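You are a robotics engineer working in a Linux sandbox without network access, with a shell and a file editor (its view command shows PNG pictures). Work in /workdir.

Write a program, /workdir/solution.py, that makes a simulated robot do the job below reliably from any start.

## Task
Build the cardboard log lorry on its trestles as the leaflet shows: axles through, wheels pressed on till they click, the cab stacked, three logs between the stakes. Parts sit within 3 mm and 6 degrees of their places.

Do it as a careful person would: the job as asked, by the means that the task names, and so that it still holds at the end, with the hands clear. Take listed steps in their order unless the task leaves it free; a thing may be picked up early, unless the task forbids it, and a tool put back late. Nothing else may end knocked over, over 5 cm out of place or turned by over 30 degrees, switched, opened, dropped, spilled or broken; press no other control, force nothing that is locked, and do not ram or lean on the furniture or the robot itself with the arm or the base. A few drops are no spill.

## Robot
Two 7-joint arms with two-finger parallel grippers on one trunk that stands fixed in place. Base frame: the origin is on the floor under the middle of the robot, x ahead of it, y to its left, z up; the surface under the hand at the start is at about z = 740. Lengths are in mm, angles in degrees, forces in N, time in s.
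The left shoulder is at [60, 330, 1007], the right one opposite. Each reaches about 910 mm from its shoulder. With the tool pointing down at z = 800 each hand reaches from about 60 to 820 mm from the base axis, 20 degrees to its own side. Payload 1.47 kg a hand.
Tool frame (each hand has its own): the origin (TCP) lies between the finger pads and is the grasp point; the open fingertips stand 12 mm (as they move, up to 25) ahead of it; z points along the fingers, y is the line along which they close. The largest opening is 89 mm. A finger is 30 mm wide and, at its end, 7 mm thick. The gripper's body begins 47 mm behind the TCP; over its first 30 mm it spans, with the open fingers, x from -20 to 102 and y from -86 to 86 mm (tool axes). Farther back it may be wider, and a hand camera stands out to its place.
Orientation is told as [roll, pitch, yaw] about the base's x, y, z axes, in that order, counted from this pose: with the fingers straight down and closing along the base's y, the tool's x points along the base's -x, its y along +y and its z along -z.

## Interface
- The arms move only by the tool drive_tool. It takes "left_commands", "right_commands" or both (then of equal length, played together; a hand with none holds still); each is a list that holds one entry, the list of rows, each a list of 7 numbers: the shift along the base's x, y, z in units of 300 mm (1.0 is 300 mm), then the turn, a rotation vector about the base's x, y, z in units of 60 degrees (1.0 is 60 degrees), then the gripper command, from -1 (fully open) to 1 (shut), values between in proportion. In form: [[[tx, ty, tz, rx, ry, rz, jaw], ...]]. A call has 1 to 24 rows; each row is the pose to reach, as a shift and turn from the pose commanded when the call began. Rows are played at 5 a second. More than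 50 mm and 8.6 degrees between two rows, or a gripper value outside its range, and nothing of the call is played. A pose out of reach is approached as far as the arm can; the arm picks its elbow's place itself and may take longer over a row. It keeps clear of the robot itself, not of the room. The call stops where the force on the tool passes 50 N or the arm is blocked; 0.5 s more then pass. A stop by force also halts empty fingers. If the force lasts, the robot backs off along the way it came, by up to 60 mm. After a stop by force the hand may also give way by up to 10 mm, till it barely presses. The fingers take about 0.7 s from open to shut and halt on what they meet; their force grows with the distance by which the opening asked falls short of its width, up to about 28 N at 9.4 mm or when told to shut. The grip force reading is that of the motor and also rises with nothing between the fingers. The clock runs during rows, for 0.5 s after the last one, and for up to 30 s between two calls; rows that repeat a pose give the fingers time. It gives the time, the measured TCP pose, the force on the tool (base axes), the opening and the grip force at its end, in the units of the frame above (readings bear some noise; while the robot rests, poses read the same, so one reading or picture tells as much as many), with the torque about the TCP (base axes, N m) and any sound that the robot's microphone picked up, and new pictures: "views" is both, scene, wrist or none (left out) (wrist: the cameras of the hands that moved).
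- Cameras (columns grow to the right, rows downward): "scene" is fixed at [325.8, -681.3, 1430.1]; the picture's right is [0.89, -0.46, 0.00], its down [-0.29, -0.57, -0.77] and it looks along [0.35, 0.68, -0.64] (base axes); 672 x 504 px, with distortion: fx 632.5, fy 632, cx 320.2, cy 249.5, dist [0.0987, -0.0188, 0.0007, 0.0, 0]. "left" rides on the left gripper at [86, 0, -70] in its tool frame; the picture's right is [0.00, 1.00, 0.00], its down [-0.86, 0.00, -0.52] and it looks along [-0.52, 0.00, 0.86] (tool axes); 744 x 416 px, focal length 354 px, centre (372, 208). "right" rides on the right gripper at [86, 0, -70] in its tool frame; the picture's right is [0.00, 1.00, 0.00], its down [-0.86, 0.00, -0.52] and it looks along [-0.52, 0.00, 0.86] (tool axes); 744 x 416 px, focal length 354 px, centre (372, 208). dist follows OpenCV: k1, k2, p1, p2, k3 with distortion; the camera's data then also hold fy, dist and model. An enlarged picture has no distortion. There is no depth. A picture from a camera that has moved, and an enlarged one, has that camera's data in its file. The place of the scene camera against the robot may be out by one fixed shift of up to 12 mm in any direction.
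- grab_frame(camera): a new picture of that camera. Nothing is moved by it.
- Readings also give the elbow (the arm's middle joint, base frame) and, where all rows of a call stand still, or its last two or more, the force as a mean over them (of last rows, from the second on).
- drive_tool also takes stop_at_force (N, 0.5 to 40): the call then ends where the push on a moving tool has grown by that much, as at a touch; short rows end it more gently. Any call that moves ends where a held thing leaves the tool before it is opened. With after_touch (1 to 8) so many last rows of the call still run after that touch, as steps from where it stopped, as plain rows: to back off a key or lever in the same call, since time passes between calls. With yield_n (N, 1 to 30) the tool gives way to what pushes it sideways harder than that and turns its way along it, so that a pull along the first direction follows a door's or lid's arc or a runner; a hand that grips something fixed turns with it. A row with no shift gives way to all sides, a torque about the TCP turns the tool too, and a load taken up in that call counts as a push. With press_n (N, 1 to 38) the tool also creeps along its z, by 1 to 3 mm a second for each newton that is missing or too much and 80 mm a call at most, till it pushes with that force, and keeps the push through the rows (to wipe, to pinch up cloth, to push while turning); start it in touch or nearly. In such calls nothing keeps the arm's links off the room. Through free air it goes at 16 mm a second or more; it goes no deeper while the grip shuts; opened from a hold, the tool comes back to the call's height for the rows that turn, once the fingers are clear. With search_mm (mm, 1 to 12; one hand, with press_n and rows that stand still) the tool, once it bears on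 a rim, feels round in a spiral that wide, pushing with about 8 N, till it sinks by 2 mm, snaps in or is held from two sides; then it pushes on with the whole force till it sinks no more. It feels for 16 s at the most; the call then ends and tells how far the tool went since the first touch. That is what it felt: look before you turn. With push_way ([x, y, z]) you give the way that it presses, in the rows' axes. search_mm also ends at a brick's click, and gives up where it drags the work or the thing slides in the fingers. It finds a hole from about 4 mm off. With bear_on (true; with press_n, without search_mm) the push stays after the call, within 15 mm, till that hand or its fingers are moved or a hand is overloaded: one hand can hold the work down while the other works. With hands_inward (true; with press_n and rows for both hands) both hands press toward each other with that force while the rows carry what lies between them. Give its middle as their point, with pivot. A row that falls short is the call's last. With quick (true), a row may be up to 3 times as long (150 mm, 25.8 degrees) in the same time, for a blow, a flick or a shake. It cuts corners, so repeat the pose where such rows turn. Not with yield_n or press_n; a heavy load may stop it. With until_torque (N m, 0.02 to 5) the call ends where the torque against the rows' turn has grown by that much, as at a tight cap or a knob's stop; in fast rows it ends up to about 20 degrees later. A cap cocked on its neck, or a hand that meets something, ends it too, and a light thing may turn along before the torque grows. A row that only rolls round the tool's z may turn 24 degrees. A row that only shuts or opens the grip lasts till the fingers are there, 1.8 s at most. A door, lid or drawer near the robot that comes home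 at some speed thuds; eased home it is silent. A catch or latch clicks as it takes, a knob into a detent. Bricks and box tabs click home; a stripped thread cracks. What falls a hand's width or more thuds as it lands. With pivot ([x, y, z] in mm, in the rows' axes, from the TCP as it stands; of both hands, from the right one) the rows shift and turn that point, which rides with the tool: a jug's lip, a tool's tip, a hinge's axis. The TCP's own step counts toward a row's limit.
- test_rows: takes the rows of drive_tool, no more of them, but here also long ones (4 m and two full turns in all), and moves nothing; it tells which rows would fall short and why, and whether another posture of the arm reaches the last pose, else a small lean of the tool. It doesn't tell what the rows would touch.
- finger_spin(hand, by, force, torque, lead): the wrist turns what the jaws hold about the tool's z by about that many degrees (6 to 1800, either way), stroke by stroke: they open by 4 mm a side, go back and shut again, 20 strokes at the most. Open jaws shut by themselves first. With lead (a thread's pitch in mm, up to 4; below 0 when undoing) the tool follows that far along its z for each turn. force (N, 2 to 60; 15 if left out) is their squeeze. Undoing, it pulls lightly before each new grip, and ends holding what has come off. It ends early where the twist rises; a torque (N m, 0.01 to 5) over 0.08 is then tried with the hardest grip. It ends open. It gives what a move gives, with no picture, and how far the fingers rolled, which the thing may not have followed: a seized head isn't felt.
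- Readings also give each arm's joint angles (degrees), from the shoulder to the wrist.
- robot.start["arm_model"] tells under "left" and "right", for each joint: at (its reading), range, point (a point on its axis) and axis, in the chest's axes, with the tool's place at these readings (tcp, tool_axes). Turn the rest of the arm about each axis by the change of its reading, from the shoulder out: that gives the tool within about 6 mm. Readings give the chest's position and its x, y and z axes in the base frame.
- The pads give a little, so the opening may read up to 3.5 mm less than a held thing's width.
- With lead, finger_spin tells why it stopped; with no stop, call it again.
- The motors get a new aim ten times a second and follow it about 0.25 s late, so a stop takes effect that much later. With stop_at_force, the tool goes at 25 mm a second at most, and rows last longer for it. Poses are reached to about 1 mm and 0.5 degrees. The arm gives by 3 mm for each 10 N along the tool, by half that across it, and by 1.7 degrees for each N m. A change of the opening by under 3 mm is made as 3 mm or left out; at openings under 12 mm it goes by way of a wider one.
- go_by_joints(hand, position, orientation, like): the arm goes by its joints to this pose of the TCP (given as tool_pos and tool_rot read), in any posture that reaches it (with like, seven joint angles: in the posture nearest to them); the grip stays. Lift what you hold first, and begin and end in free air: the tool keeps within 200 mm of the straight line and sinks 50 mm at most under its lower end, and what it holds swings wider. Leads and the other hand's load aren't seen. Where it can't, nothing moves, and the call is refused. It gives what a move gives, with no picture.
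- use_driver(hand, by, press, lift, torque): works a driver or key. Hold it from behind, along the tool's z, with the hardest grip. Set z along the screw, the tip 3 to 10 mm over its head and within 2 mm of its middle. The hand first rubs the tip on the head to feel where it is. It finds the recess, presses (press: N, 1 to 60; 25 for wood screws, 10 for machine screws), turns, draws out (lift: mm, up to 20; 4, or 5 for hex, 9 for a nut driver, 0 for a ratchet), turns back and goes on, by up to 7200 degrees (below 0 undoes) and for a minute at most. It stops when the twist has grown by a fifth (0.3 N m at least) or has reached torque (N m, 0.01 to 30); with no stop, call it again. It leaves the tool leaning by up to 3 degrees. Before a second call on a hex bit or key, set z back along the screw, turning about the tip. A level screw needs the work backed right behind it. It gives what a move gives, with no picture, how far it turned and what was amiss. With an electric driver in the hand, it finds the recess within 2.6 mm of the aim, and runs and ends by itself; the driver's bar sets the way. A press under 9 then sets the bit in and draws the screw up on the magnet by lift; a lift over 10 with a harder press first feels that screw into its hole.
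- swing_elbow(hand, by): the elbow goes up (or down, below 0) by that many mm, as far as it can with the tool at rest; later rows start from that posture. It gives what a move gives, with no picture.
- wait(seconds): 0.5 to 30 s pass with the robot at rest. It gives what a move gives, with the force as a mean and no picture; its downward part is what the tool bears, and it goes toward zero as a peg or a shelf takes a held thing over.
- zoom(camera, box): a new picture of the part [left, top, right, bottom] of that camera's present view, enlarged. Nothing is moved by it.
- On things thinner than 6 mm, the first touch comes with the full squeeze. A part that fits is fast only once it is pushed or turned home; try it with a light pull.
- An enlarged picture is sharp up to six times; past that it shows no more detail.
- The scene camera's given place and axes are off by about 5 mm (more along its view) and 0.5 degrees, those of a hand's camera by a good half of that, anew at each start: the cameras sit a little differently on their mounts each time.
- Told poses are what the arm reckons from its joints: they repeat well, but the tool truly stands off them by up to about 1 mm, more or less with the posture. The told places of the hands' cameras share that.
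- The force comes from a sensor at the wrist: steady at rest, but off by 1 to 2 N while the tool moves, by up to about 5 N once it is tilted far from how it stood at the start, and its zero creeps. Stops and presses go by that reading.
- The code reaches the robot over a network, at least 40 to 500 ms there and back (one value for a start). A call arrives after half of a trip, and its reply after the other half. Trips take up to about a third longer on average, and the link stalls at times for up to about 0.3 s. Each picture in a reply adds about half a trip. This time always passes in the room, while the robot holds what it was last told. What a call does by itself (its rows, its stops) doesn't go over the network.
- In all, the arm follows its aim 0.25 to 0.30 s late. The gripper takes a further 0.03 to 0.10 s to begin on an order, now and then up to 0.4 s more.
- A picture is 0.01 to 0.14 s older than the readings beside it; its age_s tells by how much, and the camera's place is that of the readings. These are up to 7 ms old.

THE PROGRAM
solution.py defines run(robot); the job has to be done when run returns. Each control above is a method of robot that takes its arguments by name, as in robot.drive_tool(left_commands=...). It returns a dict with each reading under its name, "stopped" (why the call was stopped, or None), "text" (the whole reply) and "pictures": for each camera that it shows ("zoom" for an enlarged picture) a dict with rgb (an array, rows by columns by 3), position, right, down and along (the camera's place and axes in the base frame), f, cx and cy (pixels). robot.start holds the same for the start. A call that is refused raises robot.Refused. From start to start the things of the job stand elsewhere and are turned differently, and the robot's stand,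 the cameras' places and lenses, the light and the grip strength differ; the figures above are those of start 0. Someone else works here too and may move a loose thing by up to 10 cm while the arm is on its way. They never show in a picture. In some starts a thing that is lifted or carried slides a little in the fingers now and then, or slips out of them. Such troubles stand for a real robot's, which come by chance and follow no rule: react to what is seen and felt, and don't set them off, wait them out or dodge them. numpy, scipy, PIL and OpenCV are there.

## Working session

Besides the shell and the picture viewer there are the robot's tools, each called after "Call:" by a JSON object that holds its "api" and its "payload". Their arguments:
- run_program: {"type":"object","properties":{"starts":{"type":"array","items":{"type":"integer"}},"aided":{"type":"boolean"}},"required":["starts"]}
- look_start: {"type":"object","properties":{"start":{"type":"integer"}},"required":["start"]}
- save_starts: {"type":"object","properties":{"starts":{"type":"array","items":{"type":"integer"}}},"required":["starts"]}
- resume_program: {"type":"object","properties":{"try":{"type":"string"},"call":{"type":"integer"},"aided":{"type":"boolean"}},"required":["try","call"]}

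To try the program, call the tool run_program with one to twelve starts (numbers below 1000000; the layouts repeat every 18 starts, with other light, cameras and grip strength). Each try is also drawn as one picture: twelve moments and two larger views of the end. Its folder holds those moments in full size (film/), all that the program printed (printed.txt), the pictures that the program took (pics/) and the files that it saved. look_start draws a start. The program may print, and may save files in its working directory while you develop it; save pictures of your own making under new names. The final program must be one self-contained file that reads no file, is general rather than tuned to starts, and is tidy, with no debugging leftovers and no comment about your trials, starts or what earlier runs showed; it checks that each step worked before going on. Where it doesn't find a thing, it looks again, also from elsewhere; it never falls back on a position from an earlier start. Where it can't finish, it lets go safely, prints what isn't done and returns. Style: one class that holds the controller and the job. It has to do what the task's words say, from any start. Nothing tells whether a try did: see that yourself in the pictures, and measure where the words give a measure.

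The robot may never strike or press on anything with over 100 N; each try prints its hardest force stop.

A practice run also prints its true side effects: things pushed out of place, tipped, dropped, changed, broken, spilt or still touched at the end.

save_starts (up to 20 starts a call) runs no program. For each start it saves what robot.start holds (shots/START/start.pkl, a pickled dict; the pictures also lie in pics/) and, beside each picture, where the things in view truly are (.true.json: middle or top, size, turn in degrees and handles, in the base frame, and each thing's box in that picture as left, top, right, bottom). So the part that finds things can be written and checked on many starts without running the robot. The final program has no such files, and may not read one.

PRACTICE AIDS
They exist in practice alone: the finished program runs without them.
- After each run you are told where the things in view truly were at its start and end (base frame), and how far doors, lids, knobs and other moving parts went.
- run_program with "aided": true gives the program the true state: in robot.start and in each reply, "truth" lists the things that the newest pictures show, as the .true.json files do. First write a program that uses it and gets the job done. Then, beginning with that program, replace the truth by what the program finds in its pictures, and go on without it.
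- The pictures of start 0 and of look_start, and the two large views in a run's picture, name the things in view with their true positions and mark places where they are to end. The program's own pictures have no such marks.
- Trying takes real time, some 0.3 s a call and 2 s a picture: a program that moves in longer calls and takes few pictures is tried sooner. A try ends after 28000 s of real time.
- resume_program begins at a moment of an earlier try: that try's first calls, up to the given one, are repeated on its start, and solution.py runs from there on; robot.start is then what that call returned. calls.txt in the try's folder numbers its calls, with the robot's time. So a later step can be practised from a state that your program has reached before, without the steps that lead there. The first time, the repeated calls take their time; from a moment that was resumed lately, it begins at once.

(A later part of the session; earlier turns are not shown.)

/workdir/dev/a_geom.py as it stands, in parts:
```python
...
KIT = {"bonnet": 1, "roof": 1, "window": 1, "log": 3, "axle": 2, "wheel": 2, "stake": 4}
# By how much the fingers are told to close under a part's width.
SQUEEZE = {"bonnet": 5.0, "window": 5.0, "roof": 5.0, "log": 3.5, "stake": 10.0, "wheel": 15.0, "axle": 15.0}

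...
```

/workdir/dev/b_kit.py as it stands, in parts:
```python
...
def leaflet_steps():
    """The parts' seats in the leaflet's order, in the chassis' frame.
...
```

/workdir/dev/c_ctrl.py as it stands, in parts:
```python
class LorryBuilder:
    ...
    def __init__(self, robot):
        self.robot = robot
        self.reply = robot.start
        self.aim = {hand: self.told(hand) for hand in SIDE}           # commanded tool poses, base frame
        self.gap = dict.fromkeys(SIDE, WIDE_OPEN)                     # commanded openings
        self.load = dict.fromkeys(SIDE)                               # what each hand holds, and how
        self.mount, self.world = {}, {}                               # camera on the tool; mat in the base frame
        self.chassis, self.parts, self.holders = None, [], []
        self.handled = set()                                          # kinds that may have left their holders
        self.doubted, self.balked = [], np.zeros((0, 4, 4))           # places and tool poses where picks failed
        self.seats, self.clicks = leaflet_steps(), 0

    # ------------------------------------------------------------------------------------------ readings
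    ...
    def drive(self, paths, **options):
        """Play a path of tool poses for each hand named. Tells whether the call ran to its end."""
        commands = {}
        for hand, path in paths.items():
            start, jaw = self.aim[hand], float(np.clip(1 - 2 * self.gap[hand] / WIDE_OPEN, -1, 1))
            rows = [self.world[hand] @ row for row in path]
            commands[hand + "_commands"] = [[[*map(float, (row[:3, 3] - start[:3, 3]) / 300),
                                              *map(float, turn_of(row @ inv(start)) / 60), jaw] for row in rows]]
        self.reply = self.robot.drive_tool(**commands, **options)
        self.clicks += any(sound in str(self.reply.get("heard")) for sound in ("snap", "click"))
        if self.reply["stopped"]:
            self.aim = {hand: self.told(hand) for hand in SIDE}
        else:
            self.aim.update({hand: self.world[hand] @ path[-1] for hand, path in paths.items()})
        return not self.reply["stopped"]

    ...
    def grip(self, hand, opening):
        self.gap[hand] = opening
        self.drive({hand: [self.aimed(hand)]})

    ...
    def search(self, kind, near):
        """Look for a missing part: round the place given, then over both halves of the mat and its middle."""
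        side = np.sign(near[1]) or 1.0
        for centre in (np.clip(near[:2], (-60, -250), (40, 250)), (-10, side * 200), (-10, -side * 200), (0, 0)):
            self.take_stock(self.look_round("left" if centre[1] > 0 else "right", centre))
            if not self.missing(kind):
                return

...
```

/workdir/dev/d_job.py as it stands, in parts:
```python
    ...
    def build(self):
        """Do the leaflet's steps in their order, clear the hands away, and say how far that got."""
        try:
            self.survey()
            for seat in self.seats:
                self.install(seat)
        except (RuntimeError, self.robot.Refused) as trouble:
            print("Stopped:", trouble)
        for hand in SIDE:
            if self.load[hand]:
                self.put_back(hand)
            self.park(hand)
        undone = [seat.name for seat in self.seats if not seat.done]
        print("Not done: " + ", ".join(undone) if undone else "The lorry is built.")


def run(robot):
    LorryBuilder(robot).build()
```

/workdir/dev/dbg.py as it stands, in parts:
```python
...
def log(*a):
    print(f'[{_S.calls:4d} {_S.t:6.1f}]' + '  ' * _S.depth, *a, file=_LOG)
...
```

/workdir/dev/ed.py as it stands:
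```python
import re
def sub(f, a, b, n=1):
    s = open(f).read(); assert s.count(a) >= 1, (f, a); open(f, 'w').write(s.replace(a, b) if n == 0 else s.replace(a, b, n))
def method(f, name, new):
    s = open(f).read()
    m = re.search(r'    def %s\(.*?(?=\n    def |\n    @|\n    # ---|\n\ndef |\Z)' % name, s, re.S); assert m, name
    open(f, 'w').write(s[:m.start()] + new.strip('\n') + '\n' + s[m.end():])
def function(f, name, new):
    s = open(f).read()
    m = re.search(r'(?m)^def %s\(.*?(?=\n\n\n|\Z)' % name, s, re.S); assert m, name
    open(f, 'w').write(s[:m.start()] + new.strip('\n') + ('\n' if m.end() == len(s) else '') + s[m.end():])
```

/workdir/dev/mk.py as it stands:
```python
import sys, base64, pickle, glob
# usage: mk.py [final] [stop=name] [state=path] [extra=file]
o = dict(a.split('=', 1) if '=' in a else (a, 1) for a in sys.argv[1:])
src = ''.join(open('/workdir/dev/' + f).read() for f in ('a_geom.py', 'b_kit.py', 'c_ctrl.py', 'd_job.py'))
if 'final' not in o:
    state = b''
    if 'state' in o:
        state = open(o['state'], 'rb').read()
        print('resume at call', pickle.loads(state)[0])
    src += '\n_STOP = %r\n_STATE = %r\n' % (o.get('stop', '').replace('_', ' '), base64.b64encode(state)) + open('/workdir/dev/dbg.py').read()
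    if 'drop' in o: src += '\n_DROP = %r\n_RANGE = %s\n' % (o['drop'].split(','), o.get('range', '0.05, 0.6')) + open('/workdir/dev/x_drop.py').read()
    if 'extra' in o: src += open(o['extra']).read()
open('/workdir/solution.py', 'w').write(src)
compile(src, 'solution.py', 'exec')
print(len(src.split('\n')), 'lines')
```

```bash
cd /workdir/dev; awk '/INSTALL front wheel/,/INSTALL bonnet/' ../runs/027_start43/log.txt | cut -c1-175 | grep -v "park\|locate" | head -150
```

```text
[ 103  186.5] ==== INSTALL front wheel
[ 103  186.5] pick wheel[  20.  -158.7   21.7] plan(right 8.0 w44 room 4.5 pick y-91 l45 put y-90 l45)
[ 104  193.8]   >R24 [   9.28 -151.1    91.42] y-134 l40 err [-0.78  0.67  0.51] F [-0.2  0.2  0.1] w 68.0 g 0.1 j 16 19 -2 -80   
[ 105  195.7]   >R6 [  19.33 -176.61   77.72] y-91 l45 err [-0.47  0.38  0.32] F [0.2 0.3 0.5] w 68.0 g 0.0 j 9 24 -2 -128   
[ 107  195.7]   fit#13 wheel at [  19.84 -159.28   21.64] d [-0.18 -0.56 -0.04] r [-0.07  0.    0.74] q 0.78 n 39
[ 108  197.7]   >R1 [  19.65 -178.42   58.71] y-90 l45 err [-0.68 -0.5  -0.34] F [ 0.1 -0.   0.3] w 52.8 g 0.1 j 9 27 -1 -131   
[ 109  199.3]   >R5 [  19.95 -177.01   36.21] y-90 l45 err [-0.6   0.03  0.5 ] F [0.1 0.1 0.1] w 52.8 g 0.1 j 8 30 -0 -134 4.0  
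[ 110  200.4]   >R1 [  19.85 -177.11   36.31] y-90 l45 err [-0.7  -0.07  0.6 ] F [ 0.  -0.   0.4] w 43.1 g 27.5 j 8 30 -0 -134   
[ 111  202.1]   >R5 [  19.16 -177.22   53.61] y-90 l45 err [-1.39 -0.18 -0.1 ] F [0. 0. 0.] w 43.1 g 26.9 j 8 27 -1 -131 8.0  
[ 111  202.1] = pick True cpu 0.4
[ 111  202.1] insert right front wheel
[ 112  204.1]   >R6 [-38.58 -86.21  79.28] y-90 l44 err [-0.91  0.01  0.79] F [-0.1  0.1  0.2] w 43.1 g 27.9 j 16 19 6 -127   
[ 113  206.3]   >R8 [-38.19 -85.69  38.19] y-90 l44 err [-0.53  0.54 -0.31] F [-0.1 -0.1  0.1] w 43.1 g 27.6 j 16 25 7 -133 4.0  
[ 113  206.3]   vantage left wheel [-37.7 -68.6  23.8] list2 [-37.6  73.9  34.1] [[-37.64 -47.53  27.57]
 [-37.63 -39.53  27.48]] list0
[ 113  206.3]   = vantage [-205.9  -10.2  147.9] cpu 0.1
[ 114  209.9]     >R13 [ -90.61 -310.58  199.97] y-80 l0 err [-0.61 -0.58 -0.03] F [0.2 0.2 0.2] w 43.1 g 27.9 j 7 -13 2 -91   
[ 115  214.6]   >L20 [-205.01   -9.33  147.86] y-20 l24 err [ 0.84  0.91 -0.03] F [-0.1 -0.1  0.7] w 88.9 g 0.1 j 30 -20 21 -136   
[ 116  217.8]   >R12 [-37.08 -84.72  79.19] y-90 l44 err [0.59 1.51 0.69] F [0.2 0.1 0.6] w 43.1 g 28.2 j 19 19 3 -127   
[ 117  220.3]   >R9 [-37.9  -86.79  37.88] y-90 l44 err [-0.23 -0.57 -0.61] F [ 0.1 -0.1  0.1] w 43.1 g 27.9 j 18 25 4 -133 4.0  
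[ 117  220.3]   measure right
[ 121  220.3]     fit#14 held wheel at [-39.11 -68.61  23.43] d [ 0.8  -0.18  0.02] r [ 0.31  0.59 -0.17] q 0.69 n 92 0.5s
[ 121  220.3]     fit#15 chassis at [24.39 -0.61 -0.11] d [-0.   -0.52 -0.11] r [ 0.04 -0.03  0.03] q 0.84 n 303
[ 121  220.3]   = measure list2 cpu 0.9
[ 123  220.3]   fit#16 axle at [-37.81  40.18  22.91] d [-0.2   1.2  -0.08] r [ 0.05  0.   -0.15] q 0.91 n 39
[ 123  220.3]   brace left [-37.8  40.2  22.9] 0.50
[ 124  226.4]     >L16 [-37.07  89.13  68.05] y90 l36 err [ 0.61  0.43 -0.57] F [-0.7 -0.1  0.7] w 0.0 g 22.4 j 30 16 -18 -126   
[ 125  228.7]     >L8 [-37.39  84.87  33.56] y90 l36 err [ 0.3   0.16 -0.12] F [-0.7 -0.2  0.7] w 0.0 g 23.1 j 29 21 -16 -132 4.0  
[ 126  230.2]     >L4 [-38.17  74.57  33.77] y90 l36 err [-0.16 -0.48 -0.16] F [-0.6 -0.3  0.8] w 0.0 g 22.5 j 30 21 -16 -131 4.0  
[ 126  230.2]   = brace True cpu 0.1
[ 126  230.2]   slide_in right [-38.  -63.1  38.5] [-0.   -1.   -0.01] 10.80 5.00
[ 127  231.1]     >R1 [-38.07 -83.24  38.95] y-90 l44 err [-0.45 -0.95 -0.12] F [ 0.1 -0.   0.1] w 43.1 g 28.1 j 18 25 4 -132 4.0  
[ 128  231.9]     >R1 [-38.27 -79.24  37.65] y-90 l44 err [-0.68 -0.34 -0.84] F [ 0.3 -0.1  0.1] w 43.1 g 27.5 j 19 25 5 -132 4.0  
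[ 129  232.8]     >R1 [-37.77 -77.34  38.75] y-90 l44 err [-0.29 -1.13 -0.12] F [ 0.1  0.1 -0. ] w 43.1 g 27.8 j 19 25 5 -132 4.0  
[ 130  234.9]     >R7 [-38.17 -69.04  38.56] y-90 l44 err [-0.6  -1.   -0.24] F [ 0.4 -0.1  0.1] w 43.1 g 28.0 j 19 25 5 -131 8.0  
[ 131  235.9]     >R2 [-38.37 -63.34  38.46] y-90 l44 err [-0.8  -1.1  -0.37] F [ 0.3 -0.   0.3] w 43.1 g 28.0 j 20 26 6 -131 8.0  
[ 131  235.9]   = slide_in True cpu 0.0
[ 131  235.9]   let_go right fitted
[ 132  237.0]     >R1 [-38.27 -63.34  38.56] y-90 l44 err [-0.7  -1.1  -0.27] F [ 0.3 -0.2  0.3] w 46.4 g 0.1 j 20 26 6 -131   
[ 133  238.3]   >R3 [-38.66 -89.05  51.65] y-90 l44 err [-1.08 -0.8  -1.03] F [ 0.1 -0.1  0.3] w 46.4 g 0.1 j 18 22 4 -130   
[ 133  238.3] = insert True cpu 1.8
[ 133  238.3] press_wheel right front wheel
[ 133  238.3]   brace left [-37.8  40.2  22.9] 0.30
[ 134  239.1]     >L1 [-37.08  75.37  33.77] y90 l36 err [ 0.59 -0.21 -0.21] F [-0.5 -0.3  0.7] w 0.0 g 22.6 j 30 21 -16 -131 4.0  
[ 134  239.1]   = brace True cpu 0.0
[ 134  239.1]   brace right [-38.  -45.3  24.1] 1
[ 135  240.6]     >R4 [-38.75 -94.15  70.65] y-90 l34 err [-0.56 -0.68 -0.57] F [ 0.4 -0.  -0.1] w 0.0 g 22.4 j 23 18 2 -114   
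[ 136  242.9]     >R8 [-38.88 -90.14  35.45] y-90 l34 err [-0.71 -0.67 -0.71] F [ 0.  -0.2  0.1] w 0.0 g 22.5 j 22 23 4 -120 4.0  
[ 137  244.4]     >R4 [-37.98 -80.44  36.05] y-90 l34 err [-0.54 -0.65 -0.68] F [-0.  -0.4 -0.1] w 0.0 g 22.8 j 23 24 4 -118 4.0  
[ 137  244.4]   = brace True cpu 0.0
[ 138  245.4]   >L2 [-37.17  75.17  33.77] y90 l36 err [ 0.49  0.04 -0.21] F [-0.5 -0.1  0.6] w 0.0 g 22.7 j 30 21 -16 -131   
[ 138  245.4]   >R2 [-38.38 -78.64  35.95] y-90 l34 err [-0.94 -0.35 -0.75] F [ 0.3 -0.3  0.2] w 0.0 g 22.5 j 23 24 4 -118   
[ 139  246.5]   >L2 [-37.57  74.37  33.78] y90 l36 err [ 0.09 -0.31 -0.22] F [-0.4  0.1  0.8] w 0.0 g 22.3 j 30 21 -16 -131   
[ 139  246.5]   >R2 [-37.98 -77.84  36.15] y-90 l34 err [-0.92 -1.05 -0.67] F [ 0.3 -0.2  0.2] w 0.0 g 22.9 j 23 24 4 -118   
[ 140  247.6]   >L2 [-37.17  74.27  33.68] y90 l36 err [ 0.18 -0.11 -0.39] F [-0.7  0.6  1. ] w 0.0 g 21.7 j 30 22 -16 -131   
[ 140  247.6]   >R2 [-37.38 -76.04  36.15] y-90 l34 err [-0.42 -0.89 -0.64] F [ 0.2 -0.9  0.1] w 0.0 g 21.3 j 23 24 4 -118   
[ 141  248.6]   >L2 [-36.67  75.07  33.68] y90 l36 err [ 0.75  1.09 -0.6 ] F [-0.6  1.9  0.8] w 0.0 g 21.9 j 30 22 -16 -131   
[ 141  248.6]   >R2 [-37.67 -75.24  36.25] y-90 l34 err [-0.37 -1.64 -0.46] F [ 0.2 -2.1  0.2] w 0.0 g 21.9 j 23 24 4 -118   
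[ 142  249.7]   >L2 [-36.48  75.07  34.58] y90 l36 err [1.34 4.   0.12] F [-0.61  6.6   0.79] w 0.0 g 22.2 j 30 21 -16 -130   
[ 142  249.7]   >R2 [-37.37 -74.94  35.95] y-90 l34 err [ 0.06 -4.43 -0.63] F [-0.  -6.8  0.8] w 0.0 g 21.9 j 23 24 4 -117   
[ 143  250.8]   >L2 [-36.58  75.17  33.98] y90 l35 err [ 1.84  7.01 -0.15] F [-0.91  9.9   0.98] w 0.0 g 21.9 j 30 21 -16 -130   
[ 143  250.8]   >R2 [-36.87 -74.54  36.05] y-91 l34 err [ 1.02 -7.13 -0.83] F [ -0.  -10.1   1.3] w 0.0 g 21.7 j 23 24 4 -117   
[ 144  251.8]   >L2 [-36.18  75.07  34.18] y91 l35 err [ 2.93  9.82 -0.17] F [-0.62 13.4   0.97] w 0.0 g 21.3 j 30 21 -16 -129   
[ 144  251.8]   >R2 [-36.87 -74.44  36.25] y-91 l34 err [  1.9  -10.13  -1.03] F [ -0.  -13.7   1.1] w 0.0 g 22.0 j 24 24 4 -116   
[ 145  252.9]   >L2 [-36.77  74.37  33.88] y91 l35 err [ 3.32 12.07 -0.66] F [-0.72 16.9   1.47] w 0.0 g 22.2 j 30 21 -16 -129   heard: snap
[ 145  252.9]   >R2 [-37.07 -74.14  36.45] y-91 l34 err [  2.63 -12.87  -1.07] F [ -0.  -17.    1.1] w 0.0 g 22.3 j 24 24 4 -116   heard: snap
[ 146  255.8]   >L11 [-37.75  96.51  57.83] y90 l36 err [-0.15  0.14  0.16] F [-0.7 -0.2  0.8] w 0.0 g 22.9 j 28 17 -17 -128   
[ 146  255.8]   >R11 [-38.16 -97.35  60.25] y-90 l34 err [-0.67 -1.21 -0.73] F [ 0.1 -0.1  0.6] w 0.0 g 22.6 j 21 20 3 -116   
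[ 146  255.8] = press_wheel True cpu 0.1
[ 146  255.8] ==== INSTALL rear wheel
[ 146  255.8] pick wheel[  95. -159.   22.] plan(right 4.0 w44 room 4.8 pick y-91 l44 put y-90 l45)
[ 147  257.9]   >R6 [  94.54 -178.59   77.19] y-91 l44 err [-0.25 -1.52 -0.75] F [-0.  -0.2 -0. ] w 67.1 g 0.0 j 8 35 -3 -121   
[ 149  257.9]   fit#17 wheel at [  95.61 -159.44   21.98] d [ 0.6  -0.43  0.03] r [ 0.7  -0.    0.73] q 0.92 n 46
[ 150  259.5]   >R1 [  94.81 -176.78   59.86] y-90 l44 err [-0.8   0.9   0.11] F [-0.2 -0.5  0.2] w 53.2 g 0.0 j 8 38 -2 -124   
[ 151  261.1]   >R5 [  96.47 -178.16   36.46] y-90 l45 err [0.06 0.41 0.82] F [ 0.1 -0.2  0.7] w 53.2 g 0.1 j 7 40 -1 -126 4.0  
[ 152  262.2]   >R1 [  96.37 -178.16   35.46] y-90 l45 err [-0.04  0.41 -0.18] F [-0.1 -0.4  0.7] w 43.1 g 27.9 j 7 41 -1 -126   
[ 153  263.9]   >R5 [  95.5  -178.17   53.76] y-90 l44 err [-0.91  0.4   0.12] F [-0.1 -0.3  0.1] w 43.1 g 28.1 j 7 38 -2 -125 8.0  
[ 153  263.9] = pick True cpu 0.3
[ 153  263.9] insert right rear wheel
[ 154  265.8]   >R5 [ 85.7  -87.07  78.84] y-90 l44 err [-0.66  0.57 -0.07] F [-0.  -0.4  0.4] w 43.1 g 27.5 j 16 36 0 -117   
[ 155  268.2]   >R9 [ 86.04 -86.75  39.34] y-90 l44 err [-0.33  0.9   0.43] F [-0.2 -0.2  0.4] w 43.1 g 28.2 j 15 41 1 -121 4.0  
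[ 155  268.2]   vantage left wheel [ 86.4 -69.   24.3] list2 [86.4 73.5 33.9] [[ 86.37 -47.98  27.93]
 [ 86.37 -39.98  27.8 ]] list0
[ 155  268.2]   = vantage [-89.4 -40.8 148.3] cpu 0.1
[ 156  273.0]   >L19 [-88.78 -40.69 148.57] y-10 l24 err [0.63 0.12 0.23] F [-0.1 -0.1  0.4] w 88.9 g 0.1 j 43 2 -1 -124   
[ 156  273.0]   measure right
[ 160  273.0]     fit#18 held wheel at [ 86.06 -67.42  25.55] d [ 1.42 -0.09  0.23] r [ 0.32  0.3  -0.49] q 0.65 n 87 0.4s
[ 160  273.0]     fit#19 chassis at [24.6  -0.38 -0.14] d [ 0.21  0.23 -0.14] r [ 0.07 -0.09 -0.09] q 0.89 n 357
[ 160  273.0]   = measure list2 cpu 0.8
[ 162  273.0]   fit#20 axle at [86.68 39.69 22.99] d [ 0.04  0.61 -0.11] r [ 0.07 -0.    0.03] q 0.94 n 47
[ 162  273.0]   brace left [86.7 39.7 23. ] 0.50
[ 163  278.8]     >L15 [87.43 88.32 68.97] y90 l36 err [0.71 0.11 0.24] F [-0.3 -0.5  0.7] w 0.0 g 22.8 j 12 34 -4 -116   
[ 164  281.1]     >L8 [86.98 83.75 33.68] y90 l36 err [ 0.26 -0.46 -0.11] F [-0.4 -0.3  0.7] w 0.0 g 22.8 j 14 38 -4 -119 4.0  
[ 165  282.6]     >L4 [86.39 74.95 33.49] y90 l36 err [-0.05 -0.23 -0.54] F [-0.7 -0.2  0.5] w 0.0 g 21.8 j 14 38 -4 -118 4.0  
[ 165  282.6]   = brace True cpu 0.1
[ 165  282.6]   slide_in right [ 86.5 -65.2  38. ] [-0. -1. -0.] 10.80 5.00
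[ 166  283.4]     >R1 [ 86.31 -85.97  37.86] y-91 l44 err [-0.57  0.07  0.23] F [ 0.1 -0.1  0.6] w 43.1 g 28.1 j 15 41 1 -120 4.0  
[ 167  284.3]     >R1 [ 86.51 -81.67  38.16] y-91 l44 err [-0.5   0.44  0.43] F [ 0.1 -0.1  0.3] w 43.1 g 27.7 j 16 41 1 -120 4.0  
[ 168  285.2]     >R1 [ 86.12 -78.57  37.67] y-91 l44 err [-0.87  0.73  0.03] F [ 0.1 -0.2  0.4] w 43.1 g 28.2 j 16 42 2 -120 4.0  
[ 169  287.3]     >R7 [ 86.73 -70.27  37.97] y-91 l44 err [-0.37  1.19  0.23] F [ 0.4 -0.2  0.2] w 43.1 g 28.0 j 17 42 2 -119 8.0  
[ 170  288.3]     >R2 [ 86.34 -64.87  38.18] y-91 l44 err [-0.76  0.79  0.43] F [ 0.4 -0.3  0.2] w 43.1 g 27.3 j 17 42 2 -118 8.0  
[ 170  288.3]   = slide_in True cpu 0.0
[ 170  288.3]   let_go right fitted
[ 171  289.4]     >R1 [ 86.44 -64.97  38.08] y-91 l44 err [-0.66  0.69  0.33] F [ 0.3 -0.1  0.2] w 46.4 g 0.1 j 17 42 2 -118   
[ 172  290.8]   >R3 [ 86.52 -90.98  51.76] y-91 l44 err [-0.57  0.67  0.03] F [ 0.2 -0.1  0.2] w 46.4 g 0.2 j 15 39 1 -119   
[ 172  290.8] = insert True cpu 1.4
[ 172  290.8] press_wheel right rear wheel
[ 172  290.8]   brace left [86.7 39.7 23. ] 0.30
[ 173  291.7]     >L1 [87.39 74.45 34.8 ] y90 l36 err [ 0.74 -0.09  0.43] F [-0.8 -0.1  0.6] w 0.0 g 22.8 j 14 38 -4 -118 4.0  
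[ 173  291.7]   = brace True cpu 0.0
[ 173  291.7]   brace right [ 86.6 -45.1  24.1] 1
[ 174  293.2]     >R4 [ 86.36 -93.09  71.96] y-90 l34 err [-0.13  0.22  0.73] F [ 0.1 -0.   0.2] w 0.0 g 22.8 j 21 36 -3 -107   
[ 175  295.4]     >R8 [ 85.6  -88.87  36.16] y-90 l34 err [-0.9   0.45 -0.01] F [ 0.2 -0.4  0.3] w 0.0 g 22.7 j 20 40 -2 -110 4.0  
[ 176  296.7]     >R3 [ 86.91 -80.07  36.56] y-90 l34 err [-0.49  0.7   0.52] F [ 0.3 -0.1  0.4] w 0.0 g 22.3 j 21 40 -1 -109 4.0  
[ 176  296.7]   = brace True cpu 0.0
[ 177  297.8]   >L2 [86.69 73.85 34.4 ] y90 l36 err [ 0.04 -0.24  0.03] F [-0.8  0.1  0.7] w 0.0 g 22.7 j 14 38 -4 -118   
[ 177  297.8]   >R2 [ 86.62 -78.27  36.17] y-90 l34 err [-0.79  1.    0.14] F [ 0.1 -0.2  0.6] w 0.0 g 22.0 j 21 40 -1 -109   
[ 178  298.9]   >L2 [86.69 73.65 34.5 ] y90 l36 err [-0.35 -0.09 -0.02] F [-0.7 -0.1  0.7] w 0.0 g 22.8 j 14 38 -4 -118   
[ 178  298.9]   >R2 [ 86.82 -76.87  36.37] y-90 l34 err [-0.74  0.8   0.04] F [ 0.2 -0.6  0.2] w 0.0 g 22.4 j 21 40 -1 -109   
[ 179  299.9]   >L2 [87.49 73.75 34.7 ] y90 l36 err [0.04 0.66 0.09] F [-0.4  0.9  0.8] w 0.0 g 22.3 j 14 38 -4 -118   
[ 179  299.9]   >R2 [ 87.52 -76.87  36.77] y-90 l34 err [-0.08 -0.51  0.42] F [ 0.2 -1.7  0.5] w 0.0 g 22.0 j 21 41 -1 -109   
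[ 180  301.0]   >L2 [87.99 73.35 34.7 ] y90 l36 err [0.59 0.96 0.08] F [-0.41  2.3   0.69] w 0.0 g 21.7 j 14 38 -4 -118   
[ 180  301.0]   >R2 [ 86.82 -76.77  36.57] y-90 l34 err [-0.33 -0.15  0.33] F [ 0.2 -2.8  0.4] w 0.0 g 21.9 j 21 40 -1 -109   
[ 181  302.0]   >L2 [87.59 73.35 34.7 ] y90 l35 err [0.6  4.06 0.05] F [-0.21  5.3   1.09] w 0.0 g 21.6 j 14 38 -4 -118   
[ 181  302.0]   >R2 [ 87.62 -76.47  36.67] y-90 l34 err [ 0.43 -2.76  0.49] F [-0.21 -5.5   0.8 ] w 0.0 g 22.3 j 21 41 -1 -108   
[ 182  303.1]   >L2 [88.1  73.05 34.7 ] y90 l35 err [ 1.27  6.71 -0.16] F [-2.02  8.7   1.78] w 0.0 g 22.2 j 14 38 -4 -118   
[ 182  303.1]   >R2 [ 87.52 -76.37  36.47] y-91 l34 err [ 1.03 -5.7   0.25] F [-0.91 -9.2   0.99] w 0.0 g 21.9 j 22 41 -2 -108   
[ 183  304.2]   >L2 [88.   73.05 35.  ] y90 l35 err [ 2.23  9.82 -0.34] F [-0.92 11.4   0.88] w 0.0 g 22.0 j 15 38 -4 -117   
[ 183  304.2]   >R2 [ 87.62 -76.07  36.37] y-91 l34 err [ 2.03 -8.3  -0.11] F [ -0.82 -11.6    1.49] w 0.0 g 21.9 j 22 41 -2 -108   
[ 184  305.2]   >L2 [88.   72.95 34.9 ] y90 l35 err [ 2.96 12.68 -0.51] F [-0.73 14.6   1.17] w 0.0 g 22.2 j 15 38 -4 -117   
[ 184  305.2]   >R2 [ 87.02 -76.37  36.77] y-91 l34 err [  2.41 -11.64  -0.21] F [ -0.42 -15.     0.69] w 0.0 g 22.0 j 22 40 -2 -108   
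[ 185  306.3]   >L2 [88.29 73.15 35.4 ] y91 l35 err [ 4.   15.93 -0.31] F [-0.74 18.2   1.06] w 0.0 g 22.4 j 15 37 -4 -117   
[ 185  306.3]   >R2 [ 87.42 -76.17  36.57] y-91 l33 err [  3.28 -14.39  -0.47] F [ -0.63 -18.     1.39] w 0.0 g 22.3 j 22 40 -2 -107   
[ 186  307.4]   >L2 [87.49 73.15 35.3 ] y91 l35 err [ 4.24 18.68 -0.41] F [-0.84 20.1   0.86] w 0.0 g 22.2 j 15 37 -4 -117   heard: snap
[ 186  307.4]   >R2 [ 87.52 -74.97  36.77] y-91 l33 err [  4.16 -16.44  -0.72] F [ -1.93 -20.1    2.19] w 0.0 g 21.9 j 23 41 -4 -107   heard: snap
[ 187  310.2]   >L11 [86.33 95.1  57.25] y90 l36 err [-0.35 -0.04 -0.82] F [-0.7 -0.1  0.5] w 0.0 g 22.5 j 12 35 -4 -118   
[ 187  310.2]   >R11 [ 86.73 -96.49  60.55] y-90 l34 err [-0.65  0.49  0.28] F [ 0.2 -0.1 -0. ] w 0.0 g 21.9 j 21 37 -3 -109   
[ 187  310.2] = press_wheel True cpu 0.1
[ 187  310.2] ==== INSTALL bonnet
```

```bash
cd /workdir/dev; sed -n 70,125p ../runs/027_start43/log.txt | cut -c1-175; echo; grep -a -c "crack" ../runs/*/log.txt | grep -v ":0"; echo; for r in ../runs/02[157]_*; do grep -a -A8 "pick axle" $r/log.txt | grep -a ">L1\|>R1 \|>L5" | grep -av " g 0\.[0-9] " | sed 's/.*\(w [0-9.]* g [0-9.]*\).*/\1/' | tr '\n' '|'; echo " $(basename $r)"; done
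```

```text
[  44  105.8]         >R1 [-109.8   -60.15   31.75] y90 l0 err [-0.82 -0.12 -0.08] F [ 0.1 -0.2  0.1] w 55.2 g 0.0 j 59 21 -19 122   
[  45  107.5]       >R5 [-109.77  -60.23   76.35] y90 l0 err [-0.79 -0.19 -0.48] F [ 0.4 -0.6 -0.3] w 55.2 g 0.0 j 61 16 -21 124   
[  45  107.5]     = lay_down True cpu 0.2
[  45  107.5] = set_aside True cpu 0.5
[  45  107.5] pick axle[ 95.1 241.2  21.6] plan(left 3.4 w44 room 4.4 pick y90 l45 put y90 l45)
[  46  109.7]   >L7 [ 95.65 259.25  78.51] y90 l45 err [ 0.59 -0.33  1.34] F [-0.3  0.   1. ] w 68.0 g 0.1 j -3 39 -12 -132   
[  47  109.7]   locate left True [-0.6  -0.67 -1.55] [0.   0.26 0.04]
[  48  109.7]   fit#3 axle at [ 94.39 241.06  21.8 ] d [-0.68 -0.14  0.21] r [-0.16  0.   -0.17] q 0.94 n 117
[  49  111.7]   >L1 [ 93.75 259.77  58.25] y90 l45 err [-0.08 -0.04  0.25] F [-0.7  0.1  0.3] w 52.8 g 0.1 j -4 40 -12 -133   
[  50  113.4]   >L5 [ 95.08 259.64  35.44] y90 l45 err [0.56 0.12 0.37] F [-0.6  0.2  0.6] w 52.8 g 0.1 j -4 43 -11 -135 4.0  
[  51  115.0]   >L1 [ 94.98 259.34  35.34] y90 l45 err [ 0.46 -0.18  0.27] F [-0.4 -0.2  0.7] w 36.3 g 17.4 j -4 43 -11 -135   heard: crack
[  52  116.6]   >L5 [ 94.94 259.26  53.04] y90 l45 err [ 0.42 -0.26 -0.03] F [-0.5 -0.3  0.1] w 36.3 g 16.9 j -4 41 -11 -134 8.0  
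[  52  116.6] = pick True cpu 0.3
[  52  116.6] insert left front axle
[  53  119.0]   >L8 [-37.72 147.49  77.68] y90 l45 err [-0.49 -0.01  0.14] F [-0.5 -0.2  0.3] w 36.3 g 17.4 j 6 15 -6 -136   
[  54  121.3]   >L8 [-37.14 147.24  37.68] y90 l45 err [ 0.09 -0.25  0.14] F [-0.4  0.   0.6] w 36.3 g 18.0 j 8 21 -7 -141 4.0  
[  54  121.3]   vantage right axle [-37.2 129.   23.8] list2 [-109.7  -60.1   76.7] [] list0
[  54  121.3]   = vantage [ 82.6 -47.6 144.6] cpu 0.2
[  55  123.7]   >R7 [ 81.94 -47.77 144.48] y130 l24 err [-0.66 -0.22 -0.11] F [-0.3 -0.4 -0.3] w 88.9 g 0.1 j 26 48 -7 64   
[  55  123.7]   measure left
[  58  123.7]     fit#4 held axle at [-36.35 128.1   23.71] d [-0.05  0.17  1.49] r [-0.37 -0.18  0.37] q 0.82 n 199 0.7s
[  58  123.7]     fit#5 chassis at [25.15  0.34 -0.23] d [ 0.3   0.3  -0.23] r [ 0.29 -0.04 -0.05] q 0.87 n 272
[  58  123.7]   = measure list2 cpu 1.2
[  58  123.7]   slide_in left [-36.8  69.3  38.6] [-0.  1.  0.] 67.40 21.80
[  59  126.5]     >L1 [-36.66 145.37  38.41] y91 l45 err [ 0.32 -0.72  0.02] F [-0.8  0.1  0.5] w 36.3 g 17.2 j 8 21 -7 -141 4.0  
[  60  127.4]     >L1 [-36.76 143.77  38.22] y91 l45 err [ 0.44  0.31 -0.39] F [-0.6 -0.1  0.4] w 36.3 g 17.9 j 8 21 -7 -141 4.0  
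[  61  128.3]     >L1 [-36.65 139.97  39.32] y91 l45 err [0.61 0.02 0.51] F [-0.5  0.1  0.3] w 36.3 g 17.6 j 8 21 -6 -141 4.0  
[  62  132.5]     >L18 [-37.31 115.17  38.94] y91 l45 err [0.02 0.1  0.37] F [-0.5  0.2  0.6] w 36.3 g 17.6 j 10 21 -5 -140 8.0  
[  63  135.6]     >L12 [-37.23  69.17  38.57] y91 l45 err [ 0.07 -0.3   0.02] F [-0.7 -0.   0.4] w 36.3 g 17.6 j 13 22 -1 -138 8.0  
[  63  135.6]   = slide_in True cpu 0.0
[  63  135.6]   let_go left fitted
[  64  136.7]     >L1 [-37.13  69.17  38.57] y91 l45 err [ 0.17 -0.3   0.02] F [-0.7  0.1  0.5] w 46.4 g 0.0 j 13 22 -1 -138   
[  65  138.3]   >L4 [-37.59  95.48  52.95] y91 l45 err [-0.27  0.01  0.39] F [-0.5 -0.   0.7] w 46.4 g 0.1 j 11 19 -3 -137   
[  65  138.3] = insert True cpu 1.7
[  65  138.3] push_axle left front axle
[  65  138.3]   brace left [-36.9  49.7  23.7] 2
[  66  139.8]     >L4 [-36.9   97.79  70.55] y90 l35 err [-0.06 -0.22  0.19] F [-0.4 -0.2  0.7] w 0.0 g 23.0 j 16 14 -4 -123   
[  67  142.1]     >L8 [-36.27  94.07  34.95] y90 l35 err [ 0.57  0.06 -0.38] F [-0.5 -0.   0.7] w 0.0 g 22.8 j 15 20 -2 -128 4.0  
[  68  143.3]     >L3 [-37.46  85.36  35.26] y90 l35 err [-0.03 -0.59 -0.42] F [-0.7 -0.1  0.7] w 0.0 g 22.6 j 16 20 -2 -127 4.0  
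[  68  143.3]   = brace True cpu 0.0
[  69  144.8]   >L4 [-36.84  74.66  35.56] y90 l35 err [-0.03 -0.48 -0.14] F [-0.5 -0.1  0.5] w 0.0 g 22.3 j 17 20 -1 -126 8.0  
[  70  146.0]   >L3 [-37.29  95.38  56.05] y90 l35 err [-0.49  0.23  0.25] F [-0.8 -0.   0.6] w 0.0 g 22.7 j 15 16 -3 -125   
[  70  146.0] check left front axle
[  72  146.0]   fit#6 chassis at [25.15  0.38 -0.16] d [ 0.    0.04 -0.16] r [0.31 0.02 0.85] q 0.86 n 332
[  74  146.0]   fit#7 axle at [-38.2   39.29  23.84] d [-0.8   0.33  0.01] r [-0.06  0.   -0.32] q 0.56 n 72
[  74  146.0]   offset axle [-0.8   0.34  0.01] 0.87 mm 0.3 deg
[  74  146.0] = check True cpu 0.6
[  74  146.0] ==== INSTALL rear axle
[  74  146.0] pick axle[ 20.  241.2  21.5] plan(left 4.4 w44 room 3.1 pick y90 l45 put y91 l45)
[  75  150.0]   >L8 [ 20.09 259.74  76.75] y90 l45 err [ 0.07  0.11 -0.33] F [-0.7 -0.1  0.5] w 67.1 g 0.0 j -2 27 -14 -138   
[  77  150.0]   fit#8 axle at [ 19.94 241.51  21.84] d [-0.09  0.28  0.31] r [-0.26  0.   -0.03] q 0.89 n 111
[  78  152.0]   >L1 [ 20.27 260.15  59.98] y90 l45 err [0.39 0.29 0.34] F [-0.6 -0.1  0.5] w 53.2 g 0.1 j -2 29 -13 -140   
[  79  153.7]   >L5 [ 19.69 259.16  34.68] y90 l45 err [ 0.14 -0.52 -0.29] F [-0.5 -0.3  0.3] w 53.2 g 0.1 j -3 32 -12 -143 4.0  
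[  80  154.9]   >L1 [ 19.89 260.06  35.28] y90 l45 err [0.34 0.38 0.31] F [-0.4  0.5  1.5] w 37.6 g 21.4 j -3 32 -12 -143   
[  81  156.6]   >L5 [ 19.48 259.25  52.98] y90 l45 err [-0.07 -0.43  0.01] F [-0.5 -0.2  0.4] w 36.3 g 24.3 j -3 30 -13 -141 8.0  
[  81  156.6] = pick True cpu 0.4

../runs/018_start19/log.txt:1
../runs/027_start43/log.txt:1

 021_start1
 021_start12
 021_start15
 021_start16
w 38.0 g 23.1|w 38.0 g 22.8|w 38.8 g 24.4|w 38.8 g 24.9| 025_start14
w 39.2 g 25.1|w 39.2 g 25.8|w 39.2 g 25.2|w 39.2 g 25.6| 025_start40
w 38.7 g 21.9|w 38.7 g 22.3|w 38.7 g 21.7|w 38.7 g 21.8| 025_start42
w 36.3 g 17.4|w 36.3 g 16.9|w 37.6 g 21.4|w 36.3 g 24.3| 027_start43
w 38.4 g 23.5|w 38.4 g 23.2|w 38.4 g 23.2|w 38.4 g 23.7| 027_start44
w 38.5 g 23.9|w 38.5 g 24.2|w 38.9 g 25.0|w 38.9 g 24.6| 027_start45
w 38.8 g 21.5|w 38.8 g 21.8|w 39.2 g 21.2|w 39.2 g 21.8| 027_start46
w 39.3 g 22.3|w 39.3 g 22.2|w 38.8 g 21.4|w 38.8 g 21.7| 027_start47
w 38.9 g 21.2|w 38.9 g 20.9|w 38.9 g 20.3|w 38.9 g 20.1|w 7.9 g 22.4|w 7.9 g 23.7|w 38.9 g 21.7|w 38.9 g 21.6| 027_start48
```

```bash
cd /workdir/dev; grep -a -B8 -A3 "crack" ../runs/018_start19/log.txt | cut -c1-190; grep -a -n "SQUEEZE =" ../runs/0{0,1,2}*/solution.py | sed 's/.*runs\///; s/_start[0-9]*.solution.py:[0-9]*//' | uniq | cut -c1-150; grep -a -l "crack" ../runs/*/printed.txt ../runs/*/calls.txt 2>/dev/null; sed -n 48,53p ../runs/027_start43/calls.txt | cut -c1-300
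```

```text
[ 114  198.8]   = look_round list4 cpu 1.1
[ 114  198.8]   find axle 7.1s [([85.7, 41.2, 21.9], 0.7, 1.4)]
[ 114  198.8] = search None cpu 8.2
[ 114  198.8] pick axle[85.7 41.2 21.9] plan(left 14.9 w43 room 2.3 pick y91 l46 put y90 l45)
[ 115  212.2]   >L24 [85.44 64.28 76.62] y90 l46 err [ 0.03  0.37 -0.38] F [ 0.1  0.2 -0.2] w 66.7 g 0.0 j7 -125 el 1212   
[ 117  212.2]   fit#14 axle at [85.83 41.44 21.98] d [0.14 0.22 0.1 ] r [-0.49 -0.01  0.05] q 0.63 n 32
[ 118  213.8]   >L1 [85.61 64.18 57.84] y91 l47 err [0.12 0.31 0.03] F [ 0.1 -0.8 -0.3] w 52.1 g 0.0 j7 -128 el 1202   
[ 119  215.3]   >L5 [85.5  64.46 33.84] y91 l47 err [0.09 0.54 0.45] F [-0.2 -0.1 -0.1] w 52.1 g 0.0 j7 -130 el 1190 4.0  
[ 120  216.3]   >L1 [85.49 64.46 33.94] y91 l47 err [0.09 0.54 0.55] F [ 0.1 -0.1  0.2] w 36.7 g 20.6 j7 -130 el 1191   heard: crack
[ 121  217.7]   >L4 [84.84 64.08 51.14] y91 l47 err [-0.57  0.16 -0.26] F [ 0.3 -0.2 -0.6] w 37.3 g 21.0 j7 -128 el 1200   
[ 121  217.7] = pick True cpu 0.3
[ 121  217.7] insert left rear axle
010:SQUEEZE = {"bonnet": 5.0, "window": 5.0, "roof": 5.0, "log": 3.5, "stake": 10.0, "wheel": 15.0, "axle": 15.0}
011:SQUEEZE = {"bonnet": 5.0, "window": 5.0, "roof": 5.0, "log": 3.5, "stake": 10.0, "wheel": 15.0, "axle": 15.0}
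012:SQUEEZE = {"bonnet": 5.0, "window": 5.0, "roof": 5.0, "log": 3.5, "stake": 10.0, "wheel": 15.0, "axle": 15.0}
013:SQUEEZE = {"bonnet": 5.0, "window": 5.0, "roof": 5.0, "log": 3.5, "stake": 10.0, "wheel": 15.0, "axle": 15.0}
014:SQUEEZE = {"bonnet": 5.0, "window": 5.0, "roof": 5.0, "log": 3.5, "stake": 10.0, "wheel": 15.0, "axle": 15.0}
015:SQUEEZE = {"bonnet": 5.0, "window": 5.0, "roof": 5.0, "log": 3.5, "stake": 10.0, "wheel": 15.0, "axle": 15.0}
016:SQUEEZE = {"bonnet": 5.0, "window": 5.0, "roof": 5.0, "log": 3.5, "stake": 10.0, "wheel": 15.0, "axle": 15.0}
017:SQUEEZE = {"bonnet": 5.0, "window": 5.0, "roof": 5.0, "log": 3.5, "stake": 10.0, "wheel": 15.0, "axle": 15.0}
018:SQUEEZE = {"bonnet": 5.0, "window": 5.0, "roof": 5.0, "log": 3.5, "stake": 10.0, "wheel": 15.0, "axle": 15.0}
019:SQUEEZE = {"bonnet": 5.0, "window": 5.0, "roof": 5.0, "log": 3.5, "stake": 10.0, "wheel": 15.0, "axle": 15.0}
020:SQUEEZE = {"bonnet": 5.0, "window": 5.0, "roof": 5.0, "log": 3.5, "stake": 10.0, "wheel": 15.0, "axle": 15.0}
021:SQUEEZE = {"bonnet": 5.0, "window": 5.0, "roof": 5.0, "log": 3.5, "stake": 10.0, "wheel": 15.0, "axle": 15.0}
022:SQUEEZE = {"bonnet": 5.0, "window": 5.0, "roof": 5.0, "log": 3.5, "stake": 10.0, "wheel": 15.0, "axle": 15.0}
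023:SQUEEZE = {"bonnet": 5.0, "window": 5.0, "roof": 5.0, "log": 3.5, "stake": 10.0, "wheel": 15.0, "axle": 15.0}
024:SQUEEZE = {"bonnet": 5.0, "window": 5.0, "roof": 5.0, "log": 3.5, "stake": 10.0, "wheel": 15.0, "axle": 15.0}
025:SQUEEZE = {"bonnet": 5.0, "window": 5.0, "roof": 5.0, "log": 3.5, "stake": 10.0, "wheel": 15.0, "axle": 15.0}
026:SQUEEZE = {"bonnet": 5.0, "window": 5.0, "roof": 5.0, "log": 3.5, "stake": 10.0, "wheel": 15.0, "axle": 15.0}
027:SQUEEZE = {"bonnet": 5.0, "window": 5.0, "roof": 5.0, "log": 3.5, "stake": 10.0, "wheel": 15.0, "axle": 15.0}
48 110.2 s zoom
49 111.7 s drive_tool
50 113.4 s drive_tool
51 115.0 s drive_tool
52 116.6 s drive_tool
53 119.0 s drive_tool
```

```bash
cd /workdir/dev; cat > gr.py <<'E'
import re, glob, sys, collections
for d in sorted(glob.glob('/workdir/runs/0*')):
    if d.split('/')[-1] < sys.argv[1]: continue
    try: L = open(d + '/log.txt', errors='ignore').read().split('\n')
    except Exception: continue
    out = collections.defaultdict(list); kind = None
    for l in L:
        m = re.search(r'\] +pick (\w+)\[.* w(\d+) ', l)
        if m: kind, w, n = m.group(1), m.group(2), 0; continue
        m = re.search(r' w ([\d.]+) g ([\d.]+)', l)
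        if kind and m and float(m.group(2)) > 2:
            n += 1
            if n == 2: out[kind].append(m.group(1) + '/' + '%.0f' % float(m.group(2))); kind = None
        if '= pick' in l: kind = None
    print(d.split('/')[-1], *[k + ' ' + ' '.join(out[k][:3]) for k in sys.argv[2:] if out[k]], sep=' | ')
E
python gr.py 014 axle log
```

```text
014_start18
015_start18
016_start19 | axle 36.7/20 36.7/21
016_start21 | axle 38.4/25 39.3/26
016_start22 | axle 37.2/24 37.5/24
016_start33 | axle 38.9/27 38.4/26 | log 19.1/10 19.1/10 19.1/10
017_start22
018_start19 | axle 36.5/21 36.5/22 37.3/21
018_start21 | axle 38.7/25 39.3/26
018_start22 | axle 37.5/24 37.5/24 | log 19.2/10 19.2/11 19.2/10
018_start25 | axle 38.5/27 39.2/28 | log 19.4/7 19.1/8 19.1/8
019_start19 | axle 36.7/21 36.5/22
019_start21 | axle 38.4/25 39.3/26 | log 19.2/10 19.5/10 19.2/10
019_start26 | axle 39.2/27 39.2/28
019_start27 | axle 38.0/25 38.4/27
019_start28 | axle 38.4/26 38.4/26 | log 19.8/11 19.4/11 19.4/10
019_start34 | axle 37.2/24 38.7/27 | log 19.2/6 19.2/6 19.2/6
020_start27
021_start1
021_start12
021_start15
021_start16
022_start19 | axle 37.3/20 37.3/20 | log 19.7/8 19.7/8 19.7/8
022_start26 | axle 39.2/26 39.2/26 | log 19.4/8 19.4/8 19.4/8
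022_start27 | axle 38.4/24 38.9/25 | log 19.1/11 19.1/11 19.1/10
022_start30 | axle 38.0/23 38.0/23 | log 19.5/6 19.1/7 19.1/7
022_start32 | axle 39.5/24 39.5/24
022_start35 | axle 38.0/23 38.8/24 | log 19.2/8 19.6/8 19.2/9
023_start19 | axle 37.3/20 37.3/20
023_start32 | axle 39.5/24 39.5/24
023_start35 | axle 38.0/22 38.8/25
024_start10 | axle 38.7/24 38.7/26 | log 19.2/8 19.2/8 19.2/7
024_start3 | axle 38.4/25 38.9/26 41.7/12 | log 19.3/10 19.3/10 19.3/10
024_start7 | axle 39.2/24 39.2/24 39.2/24 | log 19.4/6 19.4/5 19.1/7
024_start9 | axle 39.3/26 39.3/26 39.5/26 | log 19.2/10 19.5/11 19.5/11
025_start14 | axle 38.0/23 38.8/25 | log 19.6/7 19.6/8 19.2/8
025_start40 | axle 39.2/26 39.2/26 | log 19.6/8 19.2/8 19.2/8
025_start42 | axle 38.7/22 38.7/22 | log 19.5/6 19.5/7 19.5/7
026_start11 | axle 38.4/24 37.6/23 39.2/24 | log 19.6/8 19.6/8 19.6/9
026_start17 | axle 39.2/24 39.2/24 39.2/24 | log 19.1/7 19.1/8 19.1/8
026_start3 | axle 38.4/24 38.4/24 39.2/25
026_start7 | axle 39.2/24 39.2/25 39.2/24 | log 19.1/7 19.4/6 19.1/7
027_start43 | axle 36.3/17 36.3/24 | log 19.1/8 19.1/8 19.1/8
027_start44 | axle 38.4/23 38.4/24 | log 19.6/8 19.2/9 19.6/8
027_start45 | axle 38.5/24 38.9/25 | log 19.2/11 19.2/11 19.2/10
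027_start46 | axle 38.8/22 39.2/22 | log 19.2/11 19.6/9 19.6/9
027_start47 | axle 39.3/22 38.8/22 | log 19.6/6 19.6/7 19.2/8
027_start48 | axle 38.9/21 38.9/20 7.9/24 | log 19.7/7 19.7/8 19.7/7
```

```bash
cd /workdir/dev; python gr.py 022 wheel bonnet window roof stake | grep "|" | cut -c1-170; cat > e27.py <<'E'
from ed import *
A, B, C, D = 'a_geom.py', 'b_kit.py', 'c_ctrl.py', 'd_job.py'
sub(A, '''# By how much the fingers are told to close under a part's width.
SQUEEZE = {"bonnet": 5.0, "window": 5.0, "roof": 5.0, "log": 3.5, "stake": 10.0, "wheel": 15.0, "axle": 15.0}''',
'''# By how much the fingers are told to close under a part's width; card gives, and cracks in a hard grip.
SQUEEZE = {"bonnet": 5.0, "window": 5.0, "roof": 5.0, "log": 3.5, "stake": 10.0, "wheel": 8.0, "axle": 8.0}''')
sub(C, '''        self.seats, self.clicks = leaflet_steps(), 0
''', '''        self.clicks, self.cracks = 0, 0                               # sounds heard so far
        self.seats = leaflet_steps()
''')
sub(C, '''        self.clicks += any(sound in str(self.reply.get("heard")) for sound in ("snap", "click"))
''', '''        heard = str(self.reply.get("heard"))
        self.clicks += "snap" in heard or "click" in heard
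        self.cracks += "crack" in heard
''')
sub(D, '''        print("Not done: " + ", ".join(undone) if undone else "The lorry is built.")
''', '''        print("Not done: " + ", ".join(undone) if undone else "The lorry is built.")
        if self.cracks:
            print("A crack was heard: a part may be broken.")
''')
E
python e27.py; python mk.py stop=bonnet; cat /tmp/after.txt /tmp/before.txt
```

```text
022_start19 | wheel 43.2/27 43.2/26 | bonnet 56.4/16 55.9/15 | window 40.0/16 | roof 44.0/16 | stake 5.9/26 5.9/26 5.9/26
022_start26 | wheel 43.2/28 43.2/28 | bonnet 68.0/16 68.0/16 | window 40.0/16 | roof 43.9/17 | stake 6.1/27 6.1/27 6.1/27
022_start27 | wheel 43.2/28 43.2/28 | bonnet 68.1/16 68.1/17 | window 52.0/17 | roof 43.9/16 | stake 6.0/27 6.0/27 6.0/28
022_start30 | wheel 43.2/28 43.2/28 | bonnet 68.0/16 | window 39.9/17 39.9/16 | roof 43.9/17 | stake 5.9/27 5.6/27 5.6/28
022_start32 | wheel 43.1/25 43.1/24 43.1/25
022_start35 | wheel 43.2/28 43.2/28 | bonnet 56.0/16 56.0/16 | window 40.0/16 | roof 44.0/17 | stake 6.0/27 6.0/27 6.0/27
023_start19 | wheel 43.2/27 43.2/27 | bonnet 55.9/17
023_start32 | wheel 43.1/25 43.1/25
023_start35 | wheel 43.2/28 43.2/27 | bonnet 56.0/16
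024_start10 | wheel 43.2/28 43.2/28 | bonnet 56.0/17 68.0/17 56.0/16 | window 52.0/16 40.0/17 | roof 44.0/16 44.0/17 | stake 6.1/27 5.6/27 5.6/27
024_start3 | wheel 43.1/28 43.1/28 | bonnet 56.0/16 56.0/17 | window 52.1/16 52.1/16 52.1/16 | roof 44.0/16 | stake 5.9/27 5.9/28 5.6/28
024_start7 | wheel 43.2/25 43.2/22 | bonnet 56.2/19 56.2/19 56.2/19 | window 51.8/19 40.0/20 51.8/19 | roof 56.2/20 43.9/20 | stake 6.1/24 5.8/24 6.1/24
024_start9 | wheel 43.2/28 43.2/28 43.9/28 | bonnet 68.1/21 55.9/16 55.9/17 | window 52.0/17 52.0/19 | roof 43.9/22 43.9/23 | stake 6.0/27 5.7/27 6.0/27
025_start14 | wheel 43.2/27 43.2/28 | bonnet 56.0/16 68.0/16 | window 40.0/17 | roof 44.0/17 | stake 6.0/27 5.6/27 6.0/27
025_start40 | wheel 43.2/28 43.2/28 | bonnet 68.0/17 | window 40.0/16 | roof 44.0/17 | stake 6.0/27 6.0/27 6.0/27
025_start42 | wheel 43.2/24 43.2/24 | bonnet 56.0/18 | window 40.0/19 | roof 44.2/19 | stake 6.1/23 6.1/24 5.8/24
026_start11 | wheel 43.2/28 43.2/28 43.2/28 | bonnet 68.0/17 68.0/16 | window 40.0/16 40.0/17 | roof 44.0/17 44.0/16 | stake 6.0/28 6.0/27 6.0/28
026_start17 | wheel 43.1/26 43.1/26 43.1/26 | bonnet 56.1/18 68.0/18 | window 51.9/18 40.0/17 | roof 44.0/18 44.0/18 | stake 5.9/25 5.9/25 5.9/25
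026_start3 | wheel 43.1/28 43.1/27 43.1/28 | bonnet 56.0/17 56.0/16 68.0/17 | window 40.0/17 40.0/16 40.0/16 | roof 44.0/17 44.0/16 | stake 5.9/27 5.9/26 5.9/27
026_start7 | wheel 43.2/24 43.2/25 43.2/25 | bonnet 56.2/19 56.2/19 56.2/20 | window 51.8/19 51.8/19 40.0/20 | roof 43.9/20 44.3/19 | stake 6.1/24 6.1/24 6.1/24
027_start43 | wheel 43.1/27 43.1/28 | bonnet 56.1/16 56.1/16 | window 51.9/16 40.0/16 | roof 44.0/17 | stake 5.9/27 5.9/26 5.9/27
027_start44 | wheel 43.2/28 43.2/28 | bonnet 68.0/17 68.0/17 | window 40.0/16 | roof 44.0/16 | stake 6.0/27 6.0/27 6.0/27
027_start45 | wheel 43.3/28 43.3/28 | bonnet 68.1/22 68.1/19 | window 52.2/17 | roof 44.0/22 | stake 5.9/27 5.9/27 5.9/27
027_start46 | wheel 43.2/24 43.2/24 | bonnet 56.0/19 56.0/18 | window 40.0/19 | roof 44.0/19 | stake 6.0/23 6.0/23 6.0/23
027_start47 | wheel 43.2/24 43.2/24 | bonnet 68.3/19 68.0/19 | window 40.0/18 | roof 44.0/18 | stake 6.0/23 6.0/23 5.6/23
027_start48 | wheel 43.2/23 43.2/23 | bonnet 67.9/19 | window 40.1/18 40.1/19 | roof 43.9/18 | stake 6.0/22 5.5/22 5.5/22
1872 lines
68 good 60 false 4 none 4 max t 67
68 good 56 false 4 none 8 max t 57
```

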